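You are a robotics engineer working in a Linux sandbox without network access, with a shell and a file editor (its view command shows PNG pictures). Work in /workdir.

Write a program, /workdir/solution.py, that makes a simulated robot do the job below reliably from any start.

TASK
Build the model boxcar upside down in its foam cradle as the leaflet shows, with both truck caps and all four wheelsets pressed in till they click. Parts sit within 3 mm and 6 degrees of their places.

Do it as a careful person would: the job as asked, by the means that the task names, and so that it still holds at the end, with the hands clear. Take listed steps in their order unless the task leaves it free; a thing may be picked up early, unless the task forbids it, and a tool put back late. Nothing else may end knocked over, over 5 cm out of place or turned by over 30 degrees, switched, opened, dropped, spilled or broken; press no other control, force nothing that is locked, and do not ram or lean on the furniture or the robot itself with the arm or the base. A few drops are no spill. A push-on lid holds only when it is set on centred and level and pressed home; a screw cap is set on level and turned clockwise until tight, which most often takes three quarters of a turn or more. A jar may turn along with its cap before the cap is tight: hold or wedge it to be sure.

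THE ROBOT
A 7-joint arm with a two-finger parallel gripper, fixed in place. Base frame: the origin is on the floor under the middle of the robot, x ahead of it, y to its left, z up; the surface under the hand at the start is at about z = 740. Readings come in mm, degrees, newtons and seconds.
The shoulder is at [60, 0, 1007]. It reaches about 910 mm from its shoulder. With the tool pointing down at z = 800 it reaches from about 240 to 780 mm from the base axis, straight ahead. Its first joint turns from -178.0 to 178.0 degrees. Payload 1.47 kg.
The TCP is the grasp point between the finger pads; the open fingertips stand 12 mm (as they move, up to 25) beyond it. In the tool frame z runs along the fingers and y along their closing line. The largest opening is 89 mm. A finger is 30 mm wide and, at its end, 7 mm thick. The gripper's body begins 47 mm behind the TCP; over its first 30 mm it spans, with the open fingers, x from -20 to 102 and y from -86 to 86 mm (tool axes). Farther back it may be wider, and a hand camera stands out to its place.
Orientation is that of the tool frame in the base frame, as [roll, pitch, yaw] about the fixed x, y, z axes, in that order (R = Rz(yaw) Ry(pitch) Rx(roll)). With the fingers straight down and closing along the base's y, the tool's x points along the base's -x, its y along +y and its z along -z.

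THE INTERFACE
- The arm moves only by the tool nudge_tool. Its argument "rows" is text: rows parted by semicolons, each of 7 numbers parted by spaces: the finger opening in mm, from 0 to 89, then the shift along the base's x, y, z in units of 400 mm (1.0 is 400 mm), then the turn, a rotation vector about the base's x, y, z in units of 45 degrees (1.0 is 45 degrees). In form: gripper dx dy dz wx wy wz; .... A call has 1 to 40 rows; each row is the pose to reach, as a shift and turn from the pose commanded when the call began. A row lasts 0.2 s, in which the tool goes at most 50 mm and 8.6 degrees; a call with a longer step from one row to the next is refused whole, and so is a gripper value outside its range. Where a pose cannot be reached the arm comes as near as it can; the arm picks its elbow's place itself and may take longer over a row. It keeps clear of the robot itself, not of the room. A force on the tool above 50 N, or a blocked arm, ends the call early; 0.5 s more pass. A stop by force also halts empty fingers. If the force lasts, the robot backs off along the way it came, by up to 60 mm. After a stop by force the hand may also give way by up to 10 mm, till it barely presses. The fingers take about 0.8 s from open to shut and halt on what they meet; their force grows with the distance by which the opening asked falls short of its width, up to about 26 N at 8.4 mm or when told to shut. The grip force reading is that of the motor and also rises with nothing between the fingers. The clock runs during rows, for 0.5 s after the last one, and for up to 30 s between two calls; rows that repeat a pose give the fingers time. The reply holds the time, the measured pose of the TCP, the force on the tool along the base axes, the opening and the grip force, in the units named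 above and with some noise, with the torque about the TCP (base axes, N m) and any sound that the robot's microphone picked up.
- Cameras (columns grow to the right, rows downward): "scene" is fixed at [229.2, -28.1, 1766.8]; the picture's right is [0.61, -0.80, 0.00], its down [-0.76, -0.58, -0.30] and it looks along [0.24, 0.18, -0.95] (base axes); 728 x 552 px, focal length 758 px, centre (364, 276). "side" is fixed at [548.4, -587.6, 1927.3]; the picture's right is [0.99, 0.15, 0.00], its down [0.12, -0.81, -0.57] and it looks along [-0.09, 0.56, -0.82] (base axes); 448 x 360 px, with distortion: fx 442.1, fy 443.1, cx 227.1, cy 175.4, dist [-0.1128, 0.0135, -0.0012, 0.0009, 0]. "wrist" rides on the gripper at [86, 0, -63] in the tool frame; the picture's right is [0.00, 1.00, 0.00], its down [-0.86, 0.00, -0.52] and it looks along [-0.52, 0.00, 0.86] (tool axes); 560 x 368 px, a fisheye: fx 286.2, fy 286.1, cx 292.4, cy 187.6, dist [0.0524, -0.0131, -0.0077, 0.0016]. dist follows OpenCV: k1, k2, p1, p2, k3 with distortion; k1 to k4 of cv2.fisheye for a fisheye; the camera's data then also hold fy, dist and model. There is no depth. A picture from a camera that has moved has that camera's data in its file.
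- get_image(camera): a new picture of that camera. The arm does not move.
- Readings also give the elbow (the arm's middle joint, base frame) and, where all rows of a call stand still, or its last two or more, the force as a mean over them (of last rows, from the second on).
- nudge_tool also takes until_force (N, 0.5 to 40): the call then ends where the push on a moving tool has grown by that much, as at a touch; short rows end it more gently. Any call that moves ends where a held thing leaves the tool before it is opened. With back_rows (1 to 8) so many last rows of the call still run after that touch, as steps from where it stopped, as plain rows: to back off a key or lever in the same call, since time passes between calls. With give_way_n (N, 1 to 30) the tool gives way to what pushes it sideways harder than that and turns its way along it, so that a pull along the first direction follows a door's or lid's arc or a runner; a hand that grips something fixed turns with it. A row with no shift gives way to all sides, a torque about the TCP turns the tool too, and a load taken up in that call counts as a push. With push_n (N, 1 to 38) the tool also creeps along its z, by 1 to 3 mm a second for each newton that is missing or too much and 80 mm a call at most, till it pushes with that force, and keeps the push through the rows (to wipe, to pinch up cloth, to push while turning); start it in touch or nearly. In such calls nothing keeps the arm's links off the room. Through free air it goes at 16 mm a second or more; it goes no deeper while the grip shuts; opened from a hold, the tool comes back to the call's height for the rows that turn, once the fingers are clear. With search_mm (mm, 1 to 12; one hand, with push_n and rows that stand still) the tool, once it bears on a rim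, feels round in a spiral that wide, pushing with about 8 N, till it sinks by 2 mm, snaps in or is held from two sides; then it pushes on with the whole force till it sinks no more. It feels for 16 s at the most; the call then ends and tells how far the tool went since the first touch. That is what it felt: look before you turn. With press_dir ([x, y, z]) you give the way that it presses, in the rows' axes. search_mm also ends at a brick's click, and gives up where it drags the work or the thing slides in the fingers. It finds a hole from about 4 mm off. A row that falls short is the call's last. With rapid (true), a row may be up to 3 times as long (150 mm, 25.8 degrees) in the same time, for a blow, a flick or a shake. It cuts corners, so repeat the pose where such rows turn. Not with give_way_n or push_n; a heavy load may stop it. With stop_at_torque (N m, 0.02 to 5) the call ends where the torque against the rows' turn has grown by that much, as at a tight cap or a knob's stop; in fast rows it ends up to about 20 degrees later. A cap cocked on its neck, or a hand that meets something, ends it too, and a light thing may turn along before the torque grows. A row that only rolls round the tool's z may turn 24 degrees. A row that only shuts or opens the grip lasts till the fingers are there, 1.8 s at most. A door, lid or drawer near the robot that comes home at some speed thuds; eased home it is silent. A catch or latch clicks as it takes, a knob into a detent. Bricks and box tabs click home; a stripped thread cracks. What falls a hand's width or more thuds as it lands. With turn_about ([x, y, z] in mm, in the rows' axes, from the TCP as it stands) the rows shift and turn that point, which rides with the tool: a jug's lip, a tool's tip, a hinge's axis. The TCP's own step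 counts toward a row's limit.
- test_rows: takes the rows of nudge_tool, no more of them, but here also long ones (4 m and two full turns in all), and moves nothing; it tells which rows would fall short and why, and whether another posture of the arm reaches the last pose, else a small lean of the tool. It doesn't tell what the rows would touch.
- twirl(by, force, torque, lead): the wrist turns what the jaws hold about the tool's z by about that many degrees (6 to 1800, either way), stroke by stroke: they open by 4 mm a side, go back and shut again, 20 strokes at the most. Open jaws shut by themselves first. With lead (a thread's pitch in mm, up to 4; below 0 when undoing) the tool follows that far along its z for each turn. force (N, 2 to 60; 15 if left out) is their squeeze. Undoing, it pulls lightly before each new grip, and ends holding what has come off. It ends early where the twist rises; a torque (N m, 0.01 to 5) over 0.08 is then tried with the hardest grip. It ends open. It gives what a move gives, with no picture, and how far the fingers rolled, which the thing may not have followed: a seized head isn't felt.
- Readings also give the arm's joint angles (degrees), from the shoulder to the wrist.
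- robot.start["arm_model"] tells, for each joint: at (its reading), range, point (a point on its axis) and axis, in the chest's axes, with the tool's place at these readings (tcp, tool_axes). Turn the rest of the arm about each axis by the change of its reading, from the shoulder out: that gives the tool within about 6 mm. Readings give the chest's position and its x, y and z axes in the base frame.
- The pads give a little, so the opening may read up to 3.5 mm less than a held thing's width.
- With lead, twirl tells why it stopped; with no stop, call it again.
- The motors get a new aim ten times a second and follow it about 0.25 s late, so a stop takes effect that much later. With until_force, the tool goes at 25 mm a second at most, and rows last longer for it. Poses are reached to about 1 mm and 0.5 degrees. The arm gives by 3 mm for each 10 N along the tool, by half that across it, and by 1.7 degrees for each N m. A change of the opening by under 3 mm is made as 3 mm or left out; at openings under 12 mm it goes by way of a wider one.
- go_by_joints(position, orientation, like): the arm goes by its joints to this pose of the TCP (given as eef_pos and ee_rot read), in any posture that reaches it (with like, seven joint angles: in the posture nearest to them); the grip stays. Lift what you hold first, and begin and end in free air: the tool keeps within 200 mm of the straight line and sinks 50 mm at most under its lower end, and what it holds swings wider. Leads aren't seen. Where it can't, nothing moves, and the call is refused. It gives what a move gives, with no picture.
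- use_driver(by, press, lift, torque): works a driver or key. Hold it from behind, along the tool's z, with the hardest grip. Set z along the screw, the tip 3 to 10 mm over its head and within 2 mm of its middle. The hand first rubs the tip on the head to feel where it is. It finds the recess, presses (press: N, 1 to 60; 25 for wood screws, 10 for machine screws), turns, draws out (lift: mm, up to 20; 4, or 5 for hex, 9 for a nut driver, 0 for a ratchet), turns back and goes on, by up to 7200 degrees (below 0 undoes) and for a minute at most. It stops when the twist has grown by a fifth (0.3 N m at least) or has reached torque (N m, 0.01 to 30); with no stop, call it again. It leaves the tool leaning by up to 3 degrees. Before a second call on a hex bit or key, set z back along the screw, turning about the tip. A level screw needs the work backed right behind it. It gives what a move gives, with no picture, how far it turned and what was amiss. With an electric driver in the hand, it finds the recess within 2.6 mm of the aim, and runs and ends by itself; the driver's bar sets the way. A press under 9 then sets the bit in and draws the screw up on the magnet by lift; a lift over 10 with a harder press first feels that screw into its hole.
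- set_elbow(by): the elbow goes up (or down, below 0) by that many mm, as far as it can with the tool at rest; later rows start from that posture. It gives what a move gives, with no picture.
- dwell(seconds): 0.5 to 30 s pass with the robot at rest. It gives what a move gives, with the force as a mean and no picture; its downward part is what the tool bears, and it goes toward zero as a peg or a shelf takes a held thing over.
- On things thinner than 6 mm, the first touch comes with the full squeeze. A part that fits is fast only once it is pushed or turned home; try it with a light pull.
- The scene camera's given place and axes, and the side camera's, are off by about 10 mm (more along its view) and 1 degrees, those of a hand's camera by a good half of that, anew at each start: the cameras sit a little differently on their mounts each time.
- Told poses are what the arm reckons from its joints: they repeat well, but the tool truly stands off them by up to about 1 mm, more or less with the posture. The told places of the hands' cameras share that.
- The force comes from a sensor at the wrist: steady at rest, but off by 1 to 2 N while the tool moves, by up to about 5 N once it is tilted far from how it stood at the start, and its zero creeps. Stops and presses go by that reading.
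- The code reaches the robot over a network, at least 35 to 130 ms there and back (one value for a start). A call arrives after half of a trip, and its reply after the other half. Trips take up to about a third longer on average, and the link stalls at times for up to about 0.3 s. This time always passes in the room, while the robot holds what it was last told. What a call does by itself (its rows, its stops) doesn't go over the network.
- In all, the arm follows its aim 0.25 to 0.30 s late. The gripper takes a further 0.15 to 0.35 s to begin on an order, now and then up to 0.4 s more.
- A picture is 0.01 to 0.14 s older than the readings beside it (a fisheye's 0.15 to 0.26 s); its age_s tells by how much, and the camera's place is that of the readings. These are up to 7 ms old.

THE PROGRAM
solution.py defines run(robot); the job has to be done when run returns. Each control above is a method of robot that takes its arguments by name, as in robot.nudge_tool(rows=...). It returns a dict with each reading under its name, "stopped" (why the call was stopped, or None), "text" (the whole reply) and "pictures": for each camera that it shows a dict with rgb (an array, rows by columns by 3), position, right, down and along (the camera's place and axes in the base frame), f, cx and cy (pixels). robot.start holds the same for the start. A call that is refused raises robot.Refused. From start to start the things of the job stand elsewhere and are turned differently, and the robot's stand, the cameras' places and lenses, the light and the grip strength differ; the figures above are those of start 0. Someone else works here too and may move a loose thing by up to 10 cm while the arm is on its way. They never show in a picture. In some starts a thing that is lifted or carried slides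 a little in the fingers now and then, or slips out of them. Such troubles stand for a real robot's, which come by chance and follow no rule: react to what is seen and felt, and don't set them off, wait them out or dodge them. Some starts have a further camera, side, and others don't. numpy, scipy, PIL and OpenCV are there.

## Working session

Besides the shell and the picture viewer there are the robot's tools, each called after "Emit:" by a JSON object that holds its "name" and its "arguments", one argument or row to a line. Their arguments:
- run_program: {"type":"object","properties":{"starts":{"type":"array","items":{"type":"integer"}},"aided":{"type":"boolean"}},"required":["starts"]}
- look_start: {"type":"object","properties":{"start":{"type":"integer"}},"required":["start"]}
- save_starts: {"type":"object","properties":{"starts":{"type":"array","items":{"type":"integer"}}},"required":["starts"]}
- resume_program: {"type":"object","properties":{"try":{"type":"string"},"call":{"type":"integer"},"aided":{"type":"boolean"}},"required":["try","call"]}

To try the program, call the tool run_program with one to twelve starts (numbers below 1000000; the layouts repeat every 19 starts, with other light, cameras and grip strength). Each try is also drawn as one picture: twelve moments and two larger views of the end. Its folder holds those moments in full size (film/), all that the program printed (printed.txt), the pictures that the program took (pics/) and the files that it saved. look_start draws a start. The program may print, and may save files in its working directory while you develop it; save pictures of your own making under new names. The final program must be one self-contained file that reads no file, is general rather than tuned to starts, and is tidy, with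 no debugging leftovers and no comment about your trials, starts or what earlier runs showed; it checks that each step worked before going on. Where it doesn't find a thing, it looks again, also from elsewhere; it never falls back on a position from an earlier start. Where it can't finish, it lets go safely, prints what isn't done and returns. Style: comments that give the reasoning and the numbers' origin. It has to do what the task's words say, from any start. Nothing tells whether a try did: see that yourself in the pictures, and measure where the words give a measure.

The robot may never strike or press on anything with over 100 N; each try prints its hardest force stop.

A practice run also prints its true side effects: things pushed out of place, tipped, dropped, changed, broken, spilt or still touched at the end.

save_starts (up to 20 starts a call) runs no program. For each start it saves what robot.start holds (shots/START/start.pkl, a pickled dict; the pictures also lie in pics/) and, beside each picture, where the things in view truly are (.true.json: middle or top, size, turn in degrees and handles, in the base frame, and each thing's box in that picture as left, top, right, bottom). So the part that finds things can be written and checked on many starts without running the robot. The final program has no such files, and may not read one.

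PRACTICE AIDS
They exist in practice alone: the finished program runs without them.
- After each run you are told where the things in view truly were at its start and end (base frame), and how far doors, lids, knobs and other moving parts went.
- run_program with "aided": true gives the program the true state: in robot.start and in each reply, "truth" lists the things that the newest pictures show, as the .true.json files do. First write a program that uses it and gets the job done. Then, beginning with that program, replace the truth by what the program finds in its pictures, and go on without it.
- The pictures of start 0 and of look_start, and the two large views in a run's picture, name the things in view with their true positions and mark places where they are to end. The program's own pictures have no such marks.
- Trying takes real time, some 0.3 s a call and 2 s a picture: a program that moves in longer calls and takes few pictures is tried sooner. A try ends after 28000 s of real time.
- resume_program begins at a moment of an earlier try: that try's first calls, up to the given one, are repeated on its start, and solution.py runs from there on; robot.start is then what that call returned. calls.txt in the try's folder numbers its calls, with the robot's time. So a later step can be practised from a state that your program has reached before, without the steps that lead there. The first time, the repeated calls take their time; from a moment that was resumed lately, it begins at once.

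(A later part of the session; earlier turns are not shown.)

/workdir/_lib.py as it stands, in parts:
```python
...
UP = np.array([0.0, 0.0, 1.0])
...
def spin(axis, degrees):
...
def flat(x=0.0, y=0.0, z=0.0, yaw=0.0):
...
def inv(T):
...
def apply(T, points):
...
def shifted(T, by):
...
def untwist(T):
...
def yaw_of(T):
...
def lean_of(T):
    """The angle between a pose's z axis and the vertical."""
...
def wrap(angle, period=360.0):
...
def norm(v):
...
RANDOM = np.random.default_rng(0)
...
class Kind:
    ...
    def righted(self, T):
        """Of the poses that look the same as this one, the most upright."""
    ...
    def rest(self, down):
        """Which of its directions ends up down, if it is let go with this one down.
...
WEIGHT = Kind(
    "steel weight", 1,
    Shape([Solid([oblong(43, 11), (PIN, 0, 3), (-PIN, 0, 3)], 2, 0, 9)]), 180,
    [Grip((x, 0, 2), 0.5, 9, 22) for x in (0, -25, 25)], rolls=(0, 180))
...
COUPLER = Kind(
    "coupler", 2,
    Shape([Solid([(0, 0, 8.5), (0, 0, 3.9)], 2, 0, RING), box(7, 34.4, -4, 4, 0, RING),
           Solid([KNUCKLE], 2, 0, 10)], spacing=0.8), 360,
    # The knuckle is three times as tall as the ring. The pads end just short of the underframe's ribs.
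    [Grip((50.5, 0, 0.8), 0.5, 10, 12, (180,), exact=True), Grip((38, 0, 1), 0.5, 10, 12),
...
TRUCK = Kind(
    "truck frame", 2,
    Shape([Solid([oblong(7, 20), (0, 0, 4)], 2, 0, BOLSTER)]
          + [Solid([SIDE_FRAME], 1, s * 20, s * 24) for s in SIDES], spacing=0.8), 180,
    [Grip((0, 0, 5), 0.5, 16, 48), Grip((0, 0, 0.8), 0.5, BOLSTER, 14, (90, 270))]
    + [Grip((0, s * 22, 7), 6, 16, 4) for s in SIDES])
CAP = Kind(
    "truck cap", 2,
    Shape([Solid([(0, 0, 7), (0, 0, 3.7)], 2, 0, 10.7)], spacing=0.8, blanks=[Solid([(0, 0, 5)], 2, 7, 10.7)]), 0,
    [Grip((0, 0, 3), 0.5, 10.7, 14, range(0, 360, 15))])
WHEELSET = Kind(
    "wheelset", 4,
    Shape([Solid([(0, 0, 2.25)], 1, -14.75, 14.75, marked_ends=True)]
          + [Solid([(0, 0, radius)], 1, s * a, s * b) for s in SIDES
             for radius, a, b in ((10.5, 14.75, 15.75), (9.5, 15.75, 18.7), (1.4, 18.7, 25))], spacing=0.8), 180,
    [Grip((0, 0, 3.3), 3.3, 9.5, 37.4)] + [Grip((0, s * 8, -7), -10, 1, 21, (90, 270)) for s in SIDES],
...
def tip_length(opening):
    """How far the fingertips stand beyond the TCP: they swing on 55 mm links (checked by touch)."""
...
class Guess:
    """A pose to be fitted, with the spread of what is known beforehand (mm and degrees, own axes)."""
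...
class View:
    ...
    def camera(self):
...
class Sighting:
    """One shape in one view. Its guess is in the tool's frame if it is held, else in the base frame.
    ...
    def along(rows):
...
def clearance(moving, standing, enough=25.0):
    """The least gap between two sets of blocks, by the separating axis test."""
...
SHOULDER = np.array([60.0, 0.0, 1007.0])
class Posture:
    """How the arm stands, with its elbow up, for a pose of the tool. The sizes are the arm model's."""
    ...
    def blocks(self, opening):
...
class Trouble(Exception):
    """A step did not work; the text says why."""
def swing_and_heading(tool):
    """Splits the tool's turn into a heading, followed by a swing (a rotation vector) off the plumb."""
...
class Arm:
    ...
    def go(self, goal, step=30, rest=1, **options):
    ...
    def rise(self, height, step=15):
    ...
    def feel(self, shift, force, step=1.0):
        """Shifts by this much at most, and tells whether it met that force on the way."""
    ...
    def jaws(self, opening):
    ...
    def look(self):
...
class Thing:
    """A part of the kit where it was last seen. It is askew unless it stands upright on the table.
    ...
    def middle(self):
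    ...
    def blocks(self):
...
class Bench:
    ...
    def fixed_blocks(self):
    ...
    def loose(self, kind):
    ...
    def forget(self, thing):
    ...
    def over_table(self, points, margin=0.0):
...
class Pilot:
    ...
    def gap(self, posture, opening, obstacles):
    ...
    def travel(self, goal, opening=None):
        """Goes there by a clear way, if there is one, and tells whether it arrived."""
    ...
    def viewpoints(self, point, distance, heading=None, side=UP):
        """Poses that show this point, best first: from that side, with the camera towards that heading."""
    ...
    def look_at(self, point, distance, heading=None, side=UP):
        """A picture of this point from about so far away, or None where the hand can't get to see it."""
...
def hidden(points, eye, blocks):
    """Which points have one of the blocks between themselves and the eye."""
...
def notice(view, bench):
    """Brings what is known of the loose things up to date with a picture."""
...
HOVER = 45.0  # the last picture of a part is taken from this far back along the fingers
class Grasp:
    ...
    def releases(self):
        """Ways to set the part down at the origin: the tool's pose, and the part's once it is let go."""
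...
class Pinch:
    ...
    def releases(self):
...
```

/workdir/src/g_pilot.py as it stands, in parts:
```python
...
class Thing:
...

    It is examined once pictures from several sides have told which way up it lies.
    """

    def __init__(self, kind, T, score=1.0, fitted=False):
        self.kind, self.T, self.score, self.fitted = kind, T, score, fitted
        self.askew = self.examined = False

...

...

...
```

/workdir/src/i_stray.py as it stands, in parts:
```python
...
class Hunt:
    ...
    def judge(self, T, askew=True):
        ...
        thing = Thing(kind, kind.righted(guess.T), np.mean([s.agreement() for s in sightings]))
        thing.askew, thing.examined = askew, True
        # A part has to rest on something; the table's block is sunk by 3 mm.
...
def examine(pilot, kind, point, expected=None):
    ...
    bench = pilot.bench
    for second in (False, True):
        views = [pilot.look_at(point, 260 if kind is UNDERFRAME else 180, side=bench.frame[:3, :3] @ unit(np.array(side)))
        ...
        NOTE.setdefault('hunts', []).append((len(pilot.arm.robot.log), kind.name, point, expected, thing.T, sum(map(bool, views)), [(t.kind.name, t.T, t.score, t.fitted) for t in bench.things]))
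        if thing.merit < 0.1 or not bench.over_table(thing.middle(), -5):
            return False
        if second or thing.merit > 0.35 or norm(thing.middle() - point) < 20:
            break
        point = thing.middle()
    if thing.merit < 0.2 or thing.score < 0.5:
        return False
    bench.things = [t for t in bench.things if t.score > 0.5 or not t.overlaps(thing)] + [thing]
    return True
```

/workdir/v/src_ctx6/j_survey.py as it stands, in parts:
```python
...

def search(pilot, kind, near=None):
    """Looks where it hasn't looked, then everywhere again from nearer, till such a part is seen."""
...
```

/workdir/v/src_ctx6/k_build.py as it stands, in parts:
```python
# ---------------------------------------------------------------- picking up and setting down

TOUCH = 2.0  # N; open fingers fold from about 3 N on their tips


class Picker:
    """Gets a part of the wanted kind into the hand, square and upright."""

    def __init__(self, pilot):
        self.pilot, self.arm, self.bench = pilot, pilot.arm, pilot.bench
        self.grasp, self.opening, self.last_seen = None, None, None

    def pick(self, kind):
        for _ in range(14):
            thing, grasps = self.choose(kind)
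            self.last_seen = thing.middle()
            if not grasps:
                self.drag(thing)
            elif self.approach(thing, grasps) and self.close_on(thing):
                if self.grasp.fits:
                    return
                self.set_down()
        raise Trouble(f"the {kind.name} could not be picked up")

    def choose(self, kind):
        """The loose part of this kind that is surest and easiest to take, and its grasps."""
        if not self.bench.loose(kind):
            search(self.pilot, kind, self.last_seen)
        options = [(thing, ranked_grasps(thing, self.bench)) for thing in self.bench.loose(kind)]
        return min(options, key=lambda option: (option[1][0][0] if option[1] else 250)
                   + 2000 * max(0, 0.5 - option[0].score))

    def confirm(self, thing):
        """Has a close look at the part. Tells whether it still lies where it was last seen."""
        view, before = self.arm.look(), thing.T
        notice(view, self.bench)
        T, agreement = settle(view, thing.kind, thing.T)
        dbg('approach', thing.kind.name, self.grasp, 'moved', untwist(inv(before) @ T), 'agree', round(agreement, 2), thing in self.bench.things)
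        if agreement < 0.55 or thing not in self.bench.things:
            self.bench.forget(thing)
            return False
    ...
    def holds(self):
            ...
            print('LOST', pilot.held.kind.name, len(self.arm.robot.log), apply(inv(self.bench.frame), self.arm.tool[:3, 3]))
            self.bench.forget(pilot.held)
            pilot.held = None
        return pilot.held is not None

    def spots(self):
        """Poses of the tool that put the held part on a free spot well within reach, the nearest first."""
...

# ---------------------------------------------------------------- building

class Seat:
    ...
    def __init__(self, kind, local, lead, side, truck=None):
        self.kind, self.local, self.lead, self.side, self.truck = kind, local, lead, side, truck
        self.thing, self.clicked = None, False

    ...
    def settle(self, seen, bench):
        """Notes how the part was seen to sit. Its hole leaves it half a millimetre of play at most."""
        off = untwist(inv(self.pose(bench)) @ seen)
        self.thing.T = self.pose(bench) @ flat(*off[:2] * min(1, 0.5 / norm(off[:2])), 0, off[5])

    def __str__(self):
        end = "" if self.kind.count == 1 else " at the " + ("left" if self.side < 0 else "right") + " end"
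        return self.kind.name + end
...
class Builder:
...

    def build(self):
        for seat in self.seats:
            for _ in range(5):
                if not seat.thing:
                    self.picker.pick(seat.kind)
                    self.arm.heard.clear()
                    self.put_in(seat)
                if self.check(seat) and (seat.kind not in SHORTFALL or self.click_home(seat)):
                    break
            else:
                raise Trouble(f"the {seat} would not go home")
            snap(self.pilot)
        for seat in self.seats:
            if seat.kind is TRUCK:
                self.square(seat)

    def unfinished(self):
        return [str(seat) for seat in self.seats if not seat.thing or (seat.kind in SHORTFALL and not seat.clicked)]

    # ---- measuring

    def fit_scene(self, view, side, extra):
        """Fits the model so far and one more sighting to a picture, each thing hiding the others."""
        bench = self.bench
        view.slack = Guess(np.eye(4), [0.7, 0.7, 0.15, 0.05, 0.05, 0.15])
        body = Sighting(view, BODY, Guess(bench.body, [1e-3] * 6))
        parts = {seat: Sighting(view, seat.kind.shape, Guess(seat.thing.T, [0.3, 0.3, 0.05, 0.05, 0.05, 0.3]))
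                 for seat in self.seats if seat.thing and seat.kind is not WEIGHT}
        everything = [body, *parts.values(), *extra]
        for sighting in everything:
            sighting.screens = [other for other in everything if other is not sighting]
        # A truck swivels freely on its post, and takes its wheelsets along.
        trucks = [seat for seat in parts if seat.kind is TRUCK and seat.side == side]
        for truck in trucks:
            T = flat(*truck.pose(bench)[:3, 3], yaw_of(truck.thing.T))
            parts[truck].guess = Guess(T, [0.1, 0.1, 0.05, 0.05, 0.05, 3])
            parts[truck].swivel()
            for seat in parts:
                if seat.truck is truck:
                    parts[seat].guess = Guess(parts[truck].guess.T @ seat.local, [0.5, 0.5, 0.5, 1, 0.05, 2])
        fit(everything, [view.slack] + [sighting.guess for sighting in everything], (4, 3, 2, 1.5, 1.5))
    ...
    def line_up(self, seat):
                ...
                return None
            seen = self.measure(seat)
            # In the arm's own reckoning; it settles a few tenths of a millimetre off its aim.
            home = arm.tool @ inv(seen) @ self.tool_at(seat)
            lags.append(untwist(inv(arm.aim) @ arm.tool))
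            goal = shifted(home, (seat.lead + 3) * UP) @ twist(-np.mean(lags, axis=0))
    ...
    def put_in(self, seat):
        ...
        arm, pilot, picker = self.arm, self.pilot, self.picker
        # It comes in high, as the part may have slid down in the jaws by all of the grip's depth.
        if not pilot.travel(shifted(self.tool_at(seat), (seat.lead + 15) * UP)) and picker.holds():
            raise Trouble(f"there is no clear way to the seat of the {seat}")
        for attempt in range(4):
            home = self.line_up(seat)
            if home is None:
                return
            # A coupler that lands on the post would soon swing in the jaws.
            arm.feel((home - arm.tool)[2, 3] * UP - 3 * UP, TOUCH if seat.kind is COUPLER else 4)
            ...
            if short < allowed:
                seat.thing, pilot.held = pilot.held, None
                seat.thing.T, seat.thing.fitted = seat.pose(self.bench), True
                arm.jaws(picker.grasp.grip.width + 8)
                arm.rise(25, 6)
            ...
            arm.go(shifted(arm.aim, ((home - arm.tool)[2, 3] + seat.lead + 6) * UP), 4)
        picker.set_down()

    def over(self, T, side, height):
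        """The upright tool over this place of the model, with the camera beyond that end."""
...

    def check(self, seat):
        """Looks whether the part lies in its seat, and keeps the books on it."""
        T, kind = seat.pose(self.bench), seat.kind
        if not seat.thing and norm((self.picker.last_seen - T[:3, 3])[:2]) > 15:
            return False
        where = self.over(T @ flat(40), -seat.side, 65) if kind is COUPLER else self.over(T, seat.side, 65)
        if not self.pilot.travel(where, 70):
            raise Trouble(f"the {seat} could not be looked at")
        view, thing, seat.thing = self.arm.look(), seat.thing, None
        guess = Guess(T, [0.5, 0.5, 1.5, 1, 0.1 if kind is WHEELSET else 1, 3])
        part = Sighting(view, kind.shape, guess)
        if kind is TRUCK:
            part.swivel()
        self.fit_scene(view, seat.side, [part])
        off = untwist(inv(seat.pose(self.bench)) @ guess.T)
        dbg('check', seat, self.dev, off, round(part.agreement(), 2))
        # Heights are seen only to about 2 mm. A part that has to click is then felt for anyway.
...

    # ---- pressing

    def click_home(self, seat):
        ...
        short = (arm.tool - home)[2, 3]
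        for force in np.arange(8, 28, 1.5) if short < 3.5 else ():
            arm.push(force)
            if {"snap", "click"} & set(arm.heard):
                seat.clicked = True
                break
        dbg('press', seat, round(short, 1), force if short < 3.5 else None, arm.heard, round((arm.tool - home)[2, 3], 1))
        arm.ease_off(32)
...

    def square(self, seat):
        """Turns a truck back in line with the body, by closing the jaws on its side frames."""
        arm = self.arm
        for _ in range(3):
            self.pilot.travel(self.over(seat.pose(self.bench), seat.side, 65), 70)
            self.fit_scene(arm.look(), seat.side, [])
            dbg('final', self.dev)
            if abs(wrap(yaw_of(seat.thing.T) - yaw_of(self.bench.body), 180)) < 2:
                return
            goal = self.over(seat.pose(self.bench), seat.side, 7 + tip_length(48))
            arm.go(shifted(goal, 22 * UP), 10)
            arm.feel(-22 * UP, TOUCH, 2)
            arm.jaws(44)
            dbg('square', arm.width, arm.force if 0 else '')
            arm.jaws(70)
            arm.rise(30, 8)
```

```bash
cd /workdir && python - <<'E'
def sub(f,a,b,n=1):
    s=open(f).read(); assert s.count(a)>=1,(f,a); assert n==0 or s.count(a)==n,(f,a,s.count(a)); open(f,'w').write(s.replace(a,b))
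f='src/i_stray.py'
sub(f,'''        if thing.merit < 0.1 or not bench.over_table(thing.middle(), -5):
            return False
        if second or thing.merit > 0.35 or norm(thing.middle() - point) < 20:
            break
        point = thing.middle()
    if thing.merit < 0.2 or thing.score < 0.5:
        return False
''','''        # A part in its true pose has a merit of 0.2 to 0.7; one that is fitted to something else, up to 0.15.
        if thing.merit < 0.16 - 0.06 * first or not bench.over_table(thing.middle(), -5):
            return False
        if thing.merit > 0.3:
            break
        point, expected = thing.middle(), thing.T
    if thing.score < 0.5:
        return False
''')
sub(f,'for second in (False, True):','for first in (True, False):')
f='src/j_survey.py'; s=open(f).read()
s=s[:s.index('def search(')]+'''def sweep(pilot, near, distance):
    """Pictures of the table where it is marked as unseen, from near this point outwards."""
    bench = pilot.bench
    free = ~hidden(bench.cells + UP, bench.frame[:3, 3] + 1e5 * UP, bench.fixed_blocks())
    point = near
    for _ in range(14):
        bench.unseen[norm(bench.cells - point) < 40] = 0
        view = pilot.look_at(point, distance)
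        if view:
            yield view
        unseen = cv2.GaussianBlur(bench.unseen * free, (0, 0), 3) * bench.unseen * free
        if unseen.max() < 0.05:
            return
        point = bench.cells.reshape(-1, 3)[(unseen * np.exp(-norm(bench.cells - near) / 80)).argmax()]


def search(pilot, kind, near, fallen):
    """Looks near a point, then everywhere again from other heights, till it has found one more such part.

    A part that has fallen may lie any way up, so whatever has its colour is examined from several sides.
    """
    bench, known = pilot.bench, pilot.bench.loose(kind)
    near = near * [1, 1, 0] + bench.level * UP
    bench.unseen[norm(bench.cells - near) < 170] = 1
    for distance in (250, 230, 180):
        tried = []
        for view in sweep(pilot, near, distance):
            plan = notice(view, bench)
            new = [thing for thing in bench.loose(kind) if thing not in known and thing.score > 0.4]
            dbg('search', kind.name, apply(inv(bench.frame), view.camera()[:3, 3])[:2], [round(t.score, 2) for t in new])
            if new:
                return
            leads = [point for strength, point in hints(kind, plan, bench) if fallen and strength > 0.2]
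            for point in sorted(leads, key=lambda point: norm((point - near)[:2]))[:2]:
                # A part comes to rest within some 120 mm of where it fell, unless it rolls.
                if norm((point - near)[:2]) < (150 if distance == 250 else 900) and all(norm(point - p) > 35 for p in tried):
                    tried.append(point)
                    if examine(pilot, kind, point):
                        return
        bench.unseen[:], fallen = 1, True
    raise Trouble(f"no loose {kind.name} was found")


'''
open(f,'w').write(s)
f='src/k_build.py'; s=open(f).read()
s='''# ---------------------------------------------------------------- picking up and setting down

TOUCH = 2.0  # N; open fingers fold from about 3 N on their tips


class Picker:
    """Gets a part of the wanted kind into the hand, square and upright."""

    def __init__(self, pilot):
        self.pilot, self.arm, self.bench = pilot, pilot.arm, pilot.bench
        self.grasp, self.opening = None, None
        self.last_seen = self.bench.frame[:3, 3]
        self.missing = False  # whether a part has left the hand and is yet to be found
        self.upset = set()    # the kinds of which a part may have been turned over

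    def next_part(self, kind):
        """The loose part of this kind that is to be taken next, and its grasps."""
        for _ in range(8):
            if self.missing or not self.bench.loose(kind):
                search(self.pilot, kind, self.last_seen, kind in self.upset)
                self.missing = False
            options = [(thing, ranked_grasps(thing, self.bench)) for thing in self.bench.loose(kind)]
            # One that lies askew may be in the way. Else it is the one that is surest and easiest.
            thing, grasps = min(options, key=lambda option: (not option[0].askew, (option[1][0][0] if option[1] else 250)
                                                             + 2000 * max(0, 0.5 - option[0].score)))
            self.last_seen = thing.middle()
            # From above, a part that is upside down looks much like one that isn't.
            if thing.examined or not (thing.askew or kind in self.upset and len(kind.rolls) == 1):
                return thing, grasps
            self.bench.forget(thing)
            self.missing = not examine(self.pilot, kind, thing.middle(), thing.T) and thing.askew
        raise Trouble(f"no loose {kind.name} could be made out")

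    def take(self, thing, grasps):
        """One step towards holding the part. Tells whether it is now held so that it can be fitted."""
        if not self.hover(thing, grasps):
            self.drag(thing)
        elif self.confirm(thing) and self.close_on(thing):
            if self.grasp.fits:
                return True
            self.set_down()
        return False

    def hover(self, thing, grasps):
        for _, self.grasp, self.opening in grasps:
            hover = self.grasp.tool(thing.T) @ flat(z=-HOVER)
            # Wide open, the fingers hide less.
            wide = not thing.askew and self.pilot.gap(Posture(hover), 89, self.bench.blocks()) > 10
            if self.pilot.travel(hover, 89 if wide else self.opening):
                return True
        return False

    def confirm(self, thing):
        """Has a close look at an upright part. Tells whether it still lies where it was last seen."""
        if thing.askew:
            dbg('approach', thing.kind.name, self.grasp)
            return True
        view, before = self.arm.look(), thing.T
        notice(view, self.bench)
        T, agreement = settle(view, thing.kind, thing.T)
        dbg('approach', thing.kind.name, self.grasp, 'moved', untwist(inv(before) @ T), 'agree', round(agreement, 2), thing in self.bench.things)
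        if agreement < 0.55 or thing not in self.bench.things:
            self.bench.forget(thing)
            return False
        thing.T = T
        return norm((T - before)[:3, 3]) < 8

    def drag(self, thing):
        """Pulls a part that the jaws can't get round out to open ground."""
        arm, pilot = self.arm, self.pilot
        if not thing.askew and any(map(pilot.travel, itertools.islice(pilot.viewpoints(thing.middle(), 170), 4))):
            arm.jaws(89)
            if not self.confirm(thing):
                return
        for tool, shift in itertools.islice(drags(thing, self.bench), 6):
            if pilot.travel(shifted(tool, 12 * UP), 0):
                if arm.feel(-18 * UP, TOUCH):
                    # By the arm's give, 1.5 mm further down it bears with about 5 N.
                    arm.go(shifted(arm.aim, -1.5 * UP))
                    arm.go(shifted(arm.aim, shift), 5, rest=0, until_force=15)
                dbg('drag', thing.kind.name, shift, arm.stopped, (arm.tool - tool)[:3, 3])
                thing.T, thing.examined = shifted(thing.T, (arm.tool - tool)[:3, 3] * [1, 1, 0]), False
                arm.rise(30, 8)
                return
        dbg('no way', thing.kind.name)
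        self.bench.forget(thing)  # it may have been seen wrongly, so it is looked for afresh

    def close_on(self, thing):
        """Goes down round the part, shuts the jaws and lifts. Tells whether the part came along."""
        arm, grasp = self.arm, self.grasp
        if room_for(grasp.tool(thing.T), self.opening, self.bench.blocks(without=[thing])) < -0.5:
            return False
        # The tips must not be lower than planned at any opening on the way to the grip.
        longest = max(tip_length(width) for width in np.linspace(grasp.width, self.opening, 5))
        goal = grasp.tool(thing.T) @ flat(z=tip_length(grasp.width) - longest)
        way = goal[:3, 2]
        arm.jaws(self.opening)
        arm.go(goal @ flat(z=-26), 10)
        # For a thin part the table is felt for, as the arm may be a millimetre off in height.
        touched = arm.feel(way * (30 if grasp.thin else 26), TOUCH, 1.5)
        short = (goal - arm.tool)[:3, 3] @ way
        dbg('down', touched, round(short, 2))
        if short < 2.5:
            if touched:
                arm.go(arm.aim @ flat(z=tip_length(self.opening) - longest - 0.7))
            arm.jaws(0)
            dbg('shut', arm.width, grasp.width)
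            if grasp.width - 3.5 < arm.width < grasp.span + 2.5:
                self.pilot.held, self.pilot.in_hand = thing, grasp.in_hand
                arm.rise(30, 8)
                return self.holds()
            arm.jaws(self.opening)
        arm.go(goal @ flat(z=-HOVER), 10)
        self.doubt(thing)
        return False

    def doubt(self, thing):
        """The part was not as it seemed, and is to be examined before it is taken again."""
        self.upset.add(thing.kind)
        thing.examined = False

    def holds(self):
        """Whether the part is still between the fingers. If it isn't, it has to be looked for."""
        pilot = self.pilot
        if pilot.held and self.arm.width < max(1.5, self.grasp.width - 4):
            dbg('LOST', pilot.held.kind.name, apply(inv(self.bench.frame), self.arm.tool[:3, 3]))
            print('LOST', pilot.held.kind.name, len(self.arm.robot.log))
            self.lose(pilot.held, self.arm.tool[:3, 3])
            pilot.held = None
        return pilot.held is not None

    def lose(self, thing, place):
        self.doubt(thing)
        self.bench.forget(thing)
        self.last_seen, self.missing = place, True

    def spots(self):
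        """Free spots well within reach for the held part, the nearest first: (tool, the part as it will lie)."""
        bench, grasp, thing = self.bench, self.grasp, self.pilot.held
        obstacles, aim = bench.blocks(without=[thing]), self.arm.aim
        points = bench.cells[::2, ::2].reshape(-1, 3)
        points = points[bench.over_table(points, 60) & (abs(norm((points - SHOULDER)[:, :2]) - 500) < 150)]
        points = points[np.argsort(norm(points - aim[:3, 3]))]
        for spare, (release, lying) in itertools.product((30, 15), grasp.releases()):
            upright = lean_of(thing.kind.righted(lying)) < 10
            heading = swing_and_heading(aim)[1] - swing_and_heading(release)[1]
            # A part that will have to be turned further gets another heading each time.
            turns = sorted(range(-180, 180, 30), key=abs) if upright else RANDOM.permutation(range(0, 360, 30))
            for point, turn in itertools.product(points, turns):
                tool, there = flat(*point, heading + turn) @ release, Thing(thing.kind, flat(*point, heading + turn) @ lying)
                # Turning a part over takes room for the leaning hand.
                if (clearance(there.blocks(), obstacles[1:], 99) > spare * (1 if upright else 2)
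                        and abs(Posture(tool).wind) < 140 and room_for(tool, grasp.span + 12, obstacles) > 1):
                    there.T, there.askew = thing.kind.righted(there.T), not upright
                    if there.askew or any(cost < 12 for cost, _, _ in ranked_grasps(there, bench, 12, [thing])):
                        yield tool, there

    def set_down(self):
        """Puts the held part on the table, where there is room for a square and upright grasp."""
        arm, pilot, thing = self.arm, self.pilot, self.pilot.held
        for tool, there in itertools.islice(self.spots(), 8):
            if pilot.travel(shifted(tool, 10 * UP)):
                hit = arm.feel(-(10 if thing.askew else 16) * UP, TOUCH)
                dbg('set down', apply(inv(self.bench.frame), tool[:3, 3]), 'lean', round(180 - lean_of(tool)), '->', round(lean_of(there.T)), hit, round((arm.tool - tool)[2, 3], 1), arm.width)
                if not self.holds():
                    return
                pilot.held = None
                arm.jaws(self.grasp.span + 12)
                arm.go(arm.aim @ flat(z=-HOVER), 10)
                # One that was askew has tipped over as it was let go, and is examined again.
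                thing.T, thing.examined = there.T, thing.examined and not thing.askew
                self.last_seen = thing.middle()
                return
            if not self.holds():
                return
        raise Trouble(f"there is no room to set the {thing.kind.name} down")


'''+s[s.index('# ---------------------------------------------------------------- building'):]
open(f,'w').write(s)
sub(f,'''    def __str__(self):
        end =''','''    def takes(self, T, bench):
        """Whether a part at T lies in this seat. Heights are seen only to about 2 mm; a truck may have swivelled."""
        off = untwist(inv(self.pose(bench)) @ T)
        turn = 0 if self.kind in (CAP, TRUCK) else wrap(yaw_of(T) - yaw_of(self.pose(bench)), self.kind.period)
        return norm(off[:3] * [1, 1, 0.7]) < 2.5 and lean_of(T) < 4 and abs(turn) < 6

    def fill(self, bench):
        self.thing = Thing(self.kind, self.pose(bench), fitted=True)
        bench.things.append(self.thing)

    def swivel(self, bench):
        return wrap(yaw_of(self.thing.T) - yaw_of(bench.body), 180)

    def __str__(self):
        end =''')
sub(f,'''        self.thing.T = self.pose(bench) @ flat(*off[:2] * min(1, 0.5 / norm(off[:2])), 0, off[5])''',
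'''        turn = wrap(yaw_of(seen) - yaw_of(self.pose(bench)), self.kind.period or 360)
        self.thing.T = self.pose(bench) @ flat(*off[:2] * 0.5 / max(0.5, norm(off[:2])), 0, turn)''')
sub(f,'''        off = untwist(inv(self.pose(bench)) @ seen)
''','''        off = (inv(self.pose(bench)) @ seen)[:3, 3]
''')
sub(f,'''        off = untwist(inv(self.pose(bench)) @ T)
''','''        off = (T - self.pose(bench))[:3, 3]
''')
sub(f,'norm(off[:3] * [1, 1, 0.7]) < 2.5 and lean_of(T)','norm(off * [1, 1, 0.7]) < 2.5 and lean_of(T)')
s=open(f).read()
s=s[:s.index('    def build(self):')]+'''    def build(self):
        for seat in self.seats:
            self.fit_part(seat)
            snap(self.pilot)
        for seat in self.seats:
            if seat.kind is TRUCK:
                self.square(seat)

    def fit_part(self, seat):
        """Works on one seat till its part is seen in it, and has clicked if it is one that does."""
        picker, bench = self.picker, self.bench
        for _ in range(24):
            if seat.truck and abs(seat.truck.swivel(bench)) > 8:
                self.square(seat.truck)
            thing, grasps = picker.next_part(seat.kind)
            if seat.takes(thing.T, bench) and not seat.refused:
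                dbg('adopt', seat)
                bench.forget(thing)  # it has fallen right into its place
                seat.fill(bench)
            elif picker.take(thing, grasps):
                seat.refused = False
                self.put_in(seat)
                if seat.thing and not self.check(seat) and seat.kind not in SHORTFALL:
                    self.give_up(seat)
            # A part that has to click is felt for even where the picture leaves it in doubt.
            if seat.thing and (seat.kind not in SHORTFALL or any(self.click_home(seat) for _ in range(2))):
                return
            if seat.thing:
                seat.refused = True
                self.give_up(seat)
        raise Trouble(f"the {seat} would not go home")

    def give_up(self, seat):
        """The part is not home after all. It has to be found and taken again."""
        dbg('give up', seat)
        self.picker.lose(seat.thing, seat.thing.middle())
        thing, seat.thing = seat.thing, None
        self.picker.missing = not examine(self.pilot, seat.kind, thing.middle(), thing.T)

'''+s[s.index('    def unfinished(self):'):]
s=s[:s.index('    def check(self, seat):')]+'''    def check(self, seat):
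        """Looks whether the part that has just been let go lies in its seat."""
        T, kind = seat.pose(self.bench), seat.kind
        where = self.over(T @ flat(40), -seat.side, 65) if kind is COUPLER else self.over(T, seat.side, 65)
        if not self.pilot.travel(where, 70):
            return False
        part = Sighting(self.arm.look(), kind.shape, Guess(T, [0.5, 0.5, 1.5, 1, 0.1 if kind is WHEELSET else 1, 3]))
        if kind is TRUCK:
            part.swivel(90)
        self.fit_scene(part.view, seat.side, [part], without=seat)
        dbg('check', seat, self.dev, untwist(inv(seat.pose(self.bench)) @ part.guess.T), round(part.agreement(), 2))
        seen = part.agreement() > 0.5 and seat.takes(part.guess.T, self.bench)
        seat.settle(part.guess.T if seen else seat.pose(self.bench), self.bench)
        return seen

'''+s[s.index('    # ---- pressing'):]
s=s[:s.index('    def square(self, seat):')]+'''    def square(self, seat):
        """Turns a truck back in line with the body, with the jaws on its side frames."""
        arm, bench = self.arm, self.bench
        for _ in range(4):
            if not self.pilot.travel(self.over(seat.pose(bench), seat.side, 65), 70):
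                break
            self.fit_scene(arm.look(), seat.side, [])
            dbg('final', self.dev)
            if abs(seat.swivel(bench)) < 2:
                return
            # The pads do the last 12 degrees as they close, and the wrist the rest.
            goal = self.over(seat.pose(bench), seat.side, 7 + tip_length(48))
            turn = seat.swivel(bench) - np.clip(seat.swivel(bench), -12, 12)
            start = pose(goal[:3, 3], spin("z", turn) @ goal[:3, :3])
            if self.pilot.travel(shifted(start, 22 * UP)):
                arm.feel(-22 * UP, TOUCH, 2)
                if (arm.tool - goal)[2, 3] < 4:
                    arm.jaws(44)
                    arm.go(pose(arm.aim[:3, 3], goal[:3, :3]), rest=2)
                    dbg('square', turn, arm.width)
                    arm.jaws(70)
                arm.rise(30, 8)
        if abs(seat.swivel(bench)) > 5:
            raise Trouble(f"the {seat} stands askew")


'''
open(f,'w').write(s)
sub(f,'def fit_scene(self, view, side, extra):','def fit_scene(self, view, side, extra, without=None):')
sub(f,'for seat in self.seats if seat.thing and seat.kind is not WEIGHT}','for seat in self.seats if seat.thing and seat.kind is not WEIGHT and seat is not without}')
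sub(f,'parts[truck].swivel()','parts[truck].swivel(90)')
sub(f,'self.thing, self.clicked = None, False','self.thing, self.clicked, self.refused = None, False, False')
sub(f,'''                seat.thing, pilot.held = pilot.held, None
                seat.thing.T, seat.thing.fitted = seat.pose(self.bench), True
                arm.jaws(picker.grasp.grip.width + 8)''','''                self.bench.forget(pilot.held)
                pilot.held = None
                seat.fill(self.bench)
                arm.heard.clear() if 0 else 0
                arm.jaws(picker.grasp.width + 8)''')
sub(f,'''                arm.heard.clear() if 0 else 0
''','')
sub(f,'''        # It comes in high, as''','''        arm.heard.clear()
        # It comes in high, as''')
E
sed -n '/def line_up/,/def over/p' src/k_build.py | head -5; grep -n "last_seen\|\.grip\b" src/k_build.py | head -20
```

```text
    def line_up(self, seat):
        """Brings the part to 3 mm over where it may first touch. Returns the way from there into the seat."""
        arm, lags = self.arm, []
        for attempt in range(4):
            arm.follow([arm.aim] * 2)
12:        self.last_seen = self.bench.frame[:3, 3]
20:                search(self.pilot, kind, self.last_seen, kind in self.upset)
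26:            self.last_seen = thing.middle()
135:        self.last_seen, self.missing = place, True
172:                self.last_seen = thing.middle()
```

```bash
cd /workdir && python - <<'E'
def sub(f,a,b,n=1):
    s=open(f).read(); assert s.count(a)>=1,(f,a); assert n==0 or s.count(a)==n,(f,a,s.count(a)); open(f,'w').write(s.replace(a,b))
sub('src/g_pilot.py','''    It is examined once pictures from several sides have told which way up it lies.
''','''    It is sure once pictures from several sides have told how it lies; not sure (False) once there
    is reason for doubt; and neither (None) while it has just been seen from above.
''')
sub('src/g_pilot.py','self.askew = self.examined = False','self.askew, self.sure = False, None')
sub('src/i_stray.py','thing.askew, thing.examined = askew, True','thing.askew, thing.sure = askew, True')
f='src/j_survey.py'
sub(f,'''            if new:
                return
''','''            if new:
                return True
''')
sub(f,'''                    if examine(pilot, kind, point):
                        return
''','''                    if examine(pilot, kind, point):
                        return True
''')
sub(f,'''    raise Trouble(f"no loose {kind.name} was found")''','''    return False''')
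f='src/k_build.py'
sub(f,'''        self.upset = set()    # the kinds of which a part may have been turned over
''','''        self.upset = set()    # the kinds of which a part may have been turned over
        self.puzzling = set()  # the kinds of which a part did not stand up to a close look
''')
sub(f,'''                self.missing = False
''','''                self.missing = False
                if not self.bench.loose(kind):
                    break
''')
sub(f,'''            if thing.examined or not (thing.askew or kind in self.upset and len(kind.rolls) == 1):
''','''            if thing.sure or thing.sure is None and (kind not in self.upset or len(kind.rolls) > 1):
''')
sub(f,'no loose {kind.name} could be made out','no loose {kind.name} was found')
sub(f,'''            self.bench.forget(thing)
            return False
        thing.T = T''','''            self.bench.forget(thing)
            if thing.kind in self.puzzling and not thing.sure:
                self.doubt(thing)
                self.bench.things.append(thing)
            self.puzzling.add(thing.kind)
            return False
        thing.T = T''')
sub(f,'''                thing.T, thing.examined = shifted(thing.T, (arm.tool - tool)[:3, 3] * [1, 1, 0]), False
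''','''                self.moved(thing, shifted(thing.T, (arm.tool - tool)[:3, 3] * [1, 1, 0]))
''')
sub(f,'''        thing.examined = False

''','''        thing.sure = False

    def moved(self, thing, T):
        """Notes where a part has been put. One that was askew may have tipped any way."""
        thing.T = T
        self.last_seen = thing.middle()
        if thing.askew:
            self.doubt(thing)

''')
sub(f,'''                # One that was askew has tipped over as it was let go, and is examined again.
                thing.T, thing.examined = there.T, thing.examined and not thing.askew
                self.last_seen = thing.middle()
                return
''','''                return self.moved(thing, there.T)
''')
sub(f,'''            for point, turn in itertools.product(points, turns):
                tool, there''','''            tried = []
            for point, turn in itertools.product(points, turns):
                if len(tried) == 3:
                    break
                if any(norm(point - other) < 60 for other in tried):
                    continue
                tool, there''')
sub(f,'''                        yield tool, there
''','''                        tried.append(point)
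                        yield tool, there
''')
sub(f,'itertools.islice(self.spots(), 8)','itertools.islice(self.spots(), 18)')
sub(f,'''                seat.fill(bench)
            elif picker.take(thing, grasps):
                seat.refused = False
''','''                seat.fill(bench)
                seat.settle(thing.T, bench)
                self.arm.heard.clear()
            elif picker.take(thing, grasps):
                seat.refused = False
''')
sub(f,'''            seen = self.measure(seat)
''','''            seen = self.measure(seat)
            if seat.truck and abs(seat.truck.swivel(self.bench)) > 15:
                return None  # the truck has to be turned back first
''')
sub(f,'''            if home is None:
                return
''','''            if home is None:
                break
''')
sub(f,'''        picker.set_down()

    def over''','''        if picker.holds():
            picker.doubt(pilot.held)
            picker.set_down()

    def over''')
sub(f,'''        if not pilot.travel(shifted(self.tool_at(seat), (seat.lead + 15) * UP)) and picker.holds():
            raise Trouble(f"there is no clear way to the seat of the {seat}")
        for attempt in range(4):
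''','''        arrived = pilot.travel(shifted(self.tool_at(seat), (seat.lead + 15) * UP))
        for attempt in range(4 if arrived else 0):
''')
sub(f,'''        for force in np.arange(8, 28, 1.5) if short < 3.5 else ():
            arm.push(force)
            if {"snap", "click"} & set(arm.heard):
                seat.clicked = True
                break
''','''        # A cap clicks at 8 to 11 N and a wheelset at 14 to 16 N. One that stands as low as it does when
        # it is home (0.3 and -2.1 mm, by touch) has clicked unheard, and is only made sure of.
        seat.clicked = abs(short - (0.3 if seat.kind is CAP else -2.1)) < 0.6
        for force in np.arange(8, 18 if seat.clicked else 28, 1.5) if abs(short) < 3.5 else ():
            arm.push(force)
            if {"snap", "click"} & set(arm.heard):
                seat.clicked = True
                break
''')
sub(f,"force if short < 3.5 else None","force if abs(short) < 3.5 else None")
E
cat > src/l_main.py <<'E'
# ---------------------------------------------------------------- the job

def stand_clear(builder):
    """Lets go of what may still be in the hand, on the table if it can, and takes the hand away."""
    arm, pilot, bench = builder.arm, builder.pilot, builder.bench
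    try:
        if builder.picker.holds():
            builder.picker.set_down()
    except Trouble:
        arm.feel((bench.level - arm.tool[2, 3]) * UP, TOUCH, 4)
        pilot.held = None
        arm.jaws(arm.width + 12)
    if not pilot.look_at(bench.body[:3, 3], 280):
        arm.rise(40)


def run(robot):
    builder = None
    try:
        pilot, found = locate_body(Arm(robot))
        survey(pilot, found)
        builder = Builder(pilot)
        bench = pilot.bench; NOTE['body'] = bench.body; NOTE['mount'] = pilot.arm.mount.T; NOTE['told'] = pilot.arm.told_mount; NOTE['leaflet'] = bench.leaflet; snap(pilot); dbg('things', [(t.kind.name[:7], round(t.score, 2)) for t in bench.things]); HOOK(builder)
        builder.build()
    except (Trouble, robot.Refused) as trouble:
        print(f"Stopped: {trouble}.")
    undone = builder.unfinished() if builder else [str(seat) for seat in leaflet_steps()]
    print("Not done: " + ", ".join(undone) + "." if undone else "The boxcar is built.")
    if builder:
        stand_clear(builder)
E
cat > src/y0.py <<'E'
def HOOK(builder): pass
E
cat > src/y8.py <<'E'
# dev: injects slips while carrying, and upsets parts on purpose
def HOOK(b):
    arm, pilot, picker = b.arm, b.pilot, b.picker
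    rng = np.random.default_rng(int(abs(arm.robot.start['eef_pos'][0]) * 10))
    follow, take, done = arm.follow, picker.take, []
    def slipping(rows, **kw):
        if pilot.held and not kw and len(rows) > 6 and norm((rows[-1] - arm.aim)[:3, 3]) > 40 and picker.grasp.fits and arm.opening == 0 and done.count(pilot.held.kind) < 1 + (pilot.held.kind is WHEELSET) and rng.random() < 0.3:
            done.append(pilot.held.kind)
            i = int(rng.uniform(0.15, 1) * len(rows))
            if i > 4: follow(rows[:i - 4])
            some = rows[max(0, i - 4):i + 3]
            text = arm.rows(some[:-4]) if len(some) > 4 else ''
            arm.opening = min(89, arm.width + 14)
            text = '; '.join(x for x in (text, arm.rows(some[-4:] + [some[-1]] * 2)) if x)
            arm.note(arm.robot.nudge_tool(rows=text)); arm.aim = arm.tool; arm.rise(25); arm.jaws(0)
            return False
        return follow(rows, **kw)
    upset = [(CAP, 90), (COUPLER, 180), (TRUCK, 180), (CAP, 180), (COUPLER, 90), (TRUCK, 90), (WEIGHT, 90)]
    kind, lean = upset[rng.integers(len(upset))]; todo = [1]
    def upsetting(thing, grasps):
        if thing.kind is kind and todo and take(thing, grasps):
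            todo.clear(); print('UPSET', kind.name, lean)
            tool, _ = next(picker.spots()); pilot.travel(shifted(tool, 60 * UP))
            h = yaw_of(pose(turn=np.c_[cross(UP, Posture(tool).outward), -Posture(tool).outward, UP]))
            for turn, tilt in itertools.product((0, 180, 30, 210, -30, 150), (75, 68) if lean == 180 else (62,)):
                if pilot.travel(pose(tool[:3, 3] * [1, 1, 0] + (b.bench.level + (95 if lean == 180 else 45)) * UP, downward(h + turn) @ spin('y', tilt))): break
            arm.jaws(arm.width + 14); arm.go(arm.aim @ flat(z=-30)); arm.jaws(0); picker.holds()
            return False
        return False if thing.kind is kind and todo else take(thing, grasps)
    arm.follow, picker.take = slipping, upsetting
E
sed -i 's/\[a-k\]/[a-l]/' mk.sh; ./mk.sh y8 z_log && python -m pyflakes solution.py 2>/dev/null | head; python -c "import solution"
```

```text
2424 solution.py
```

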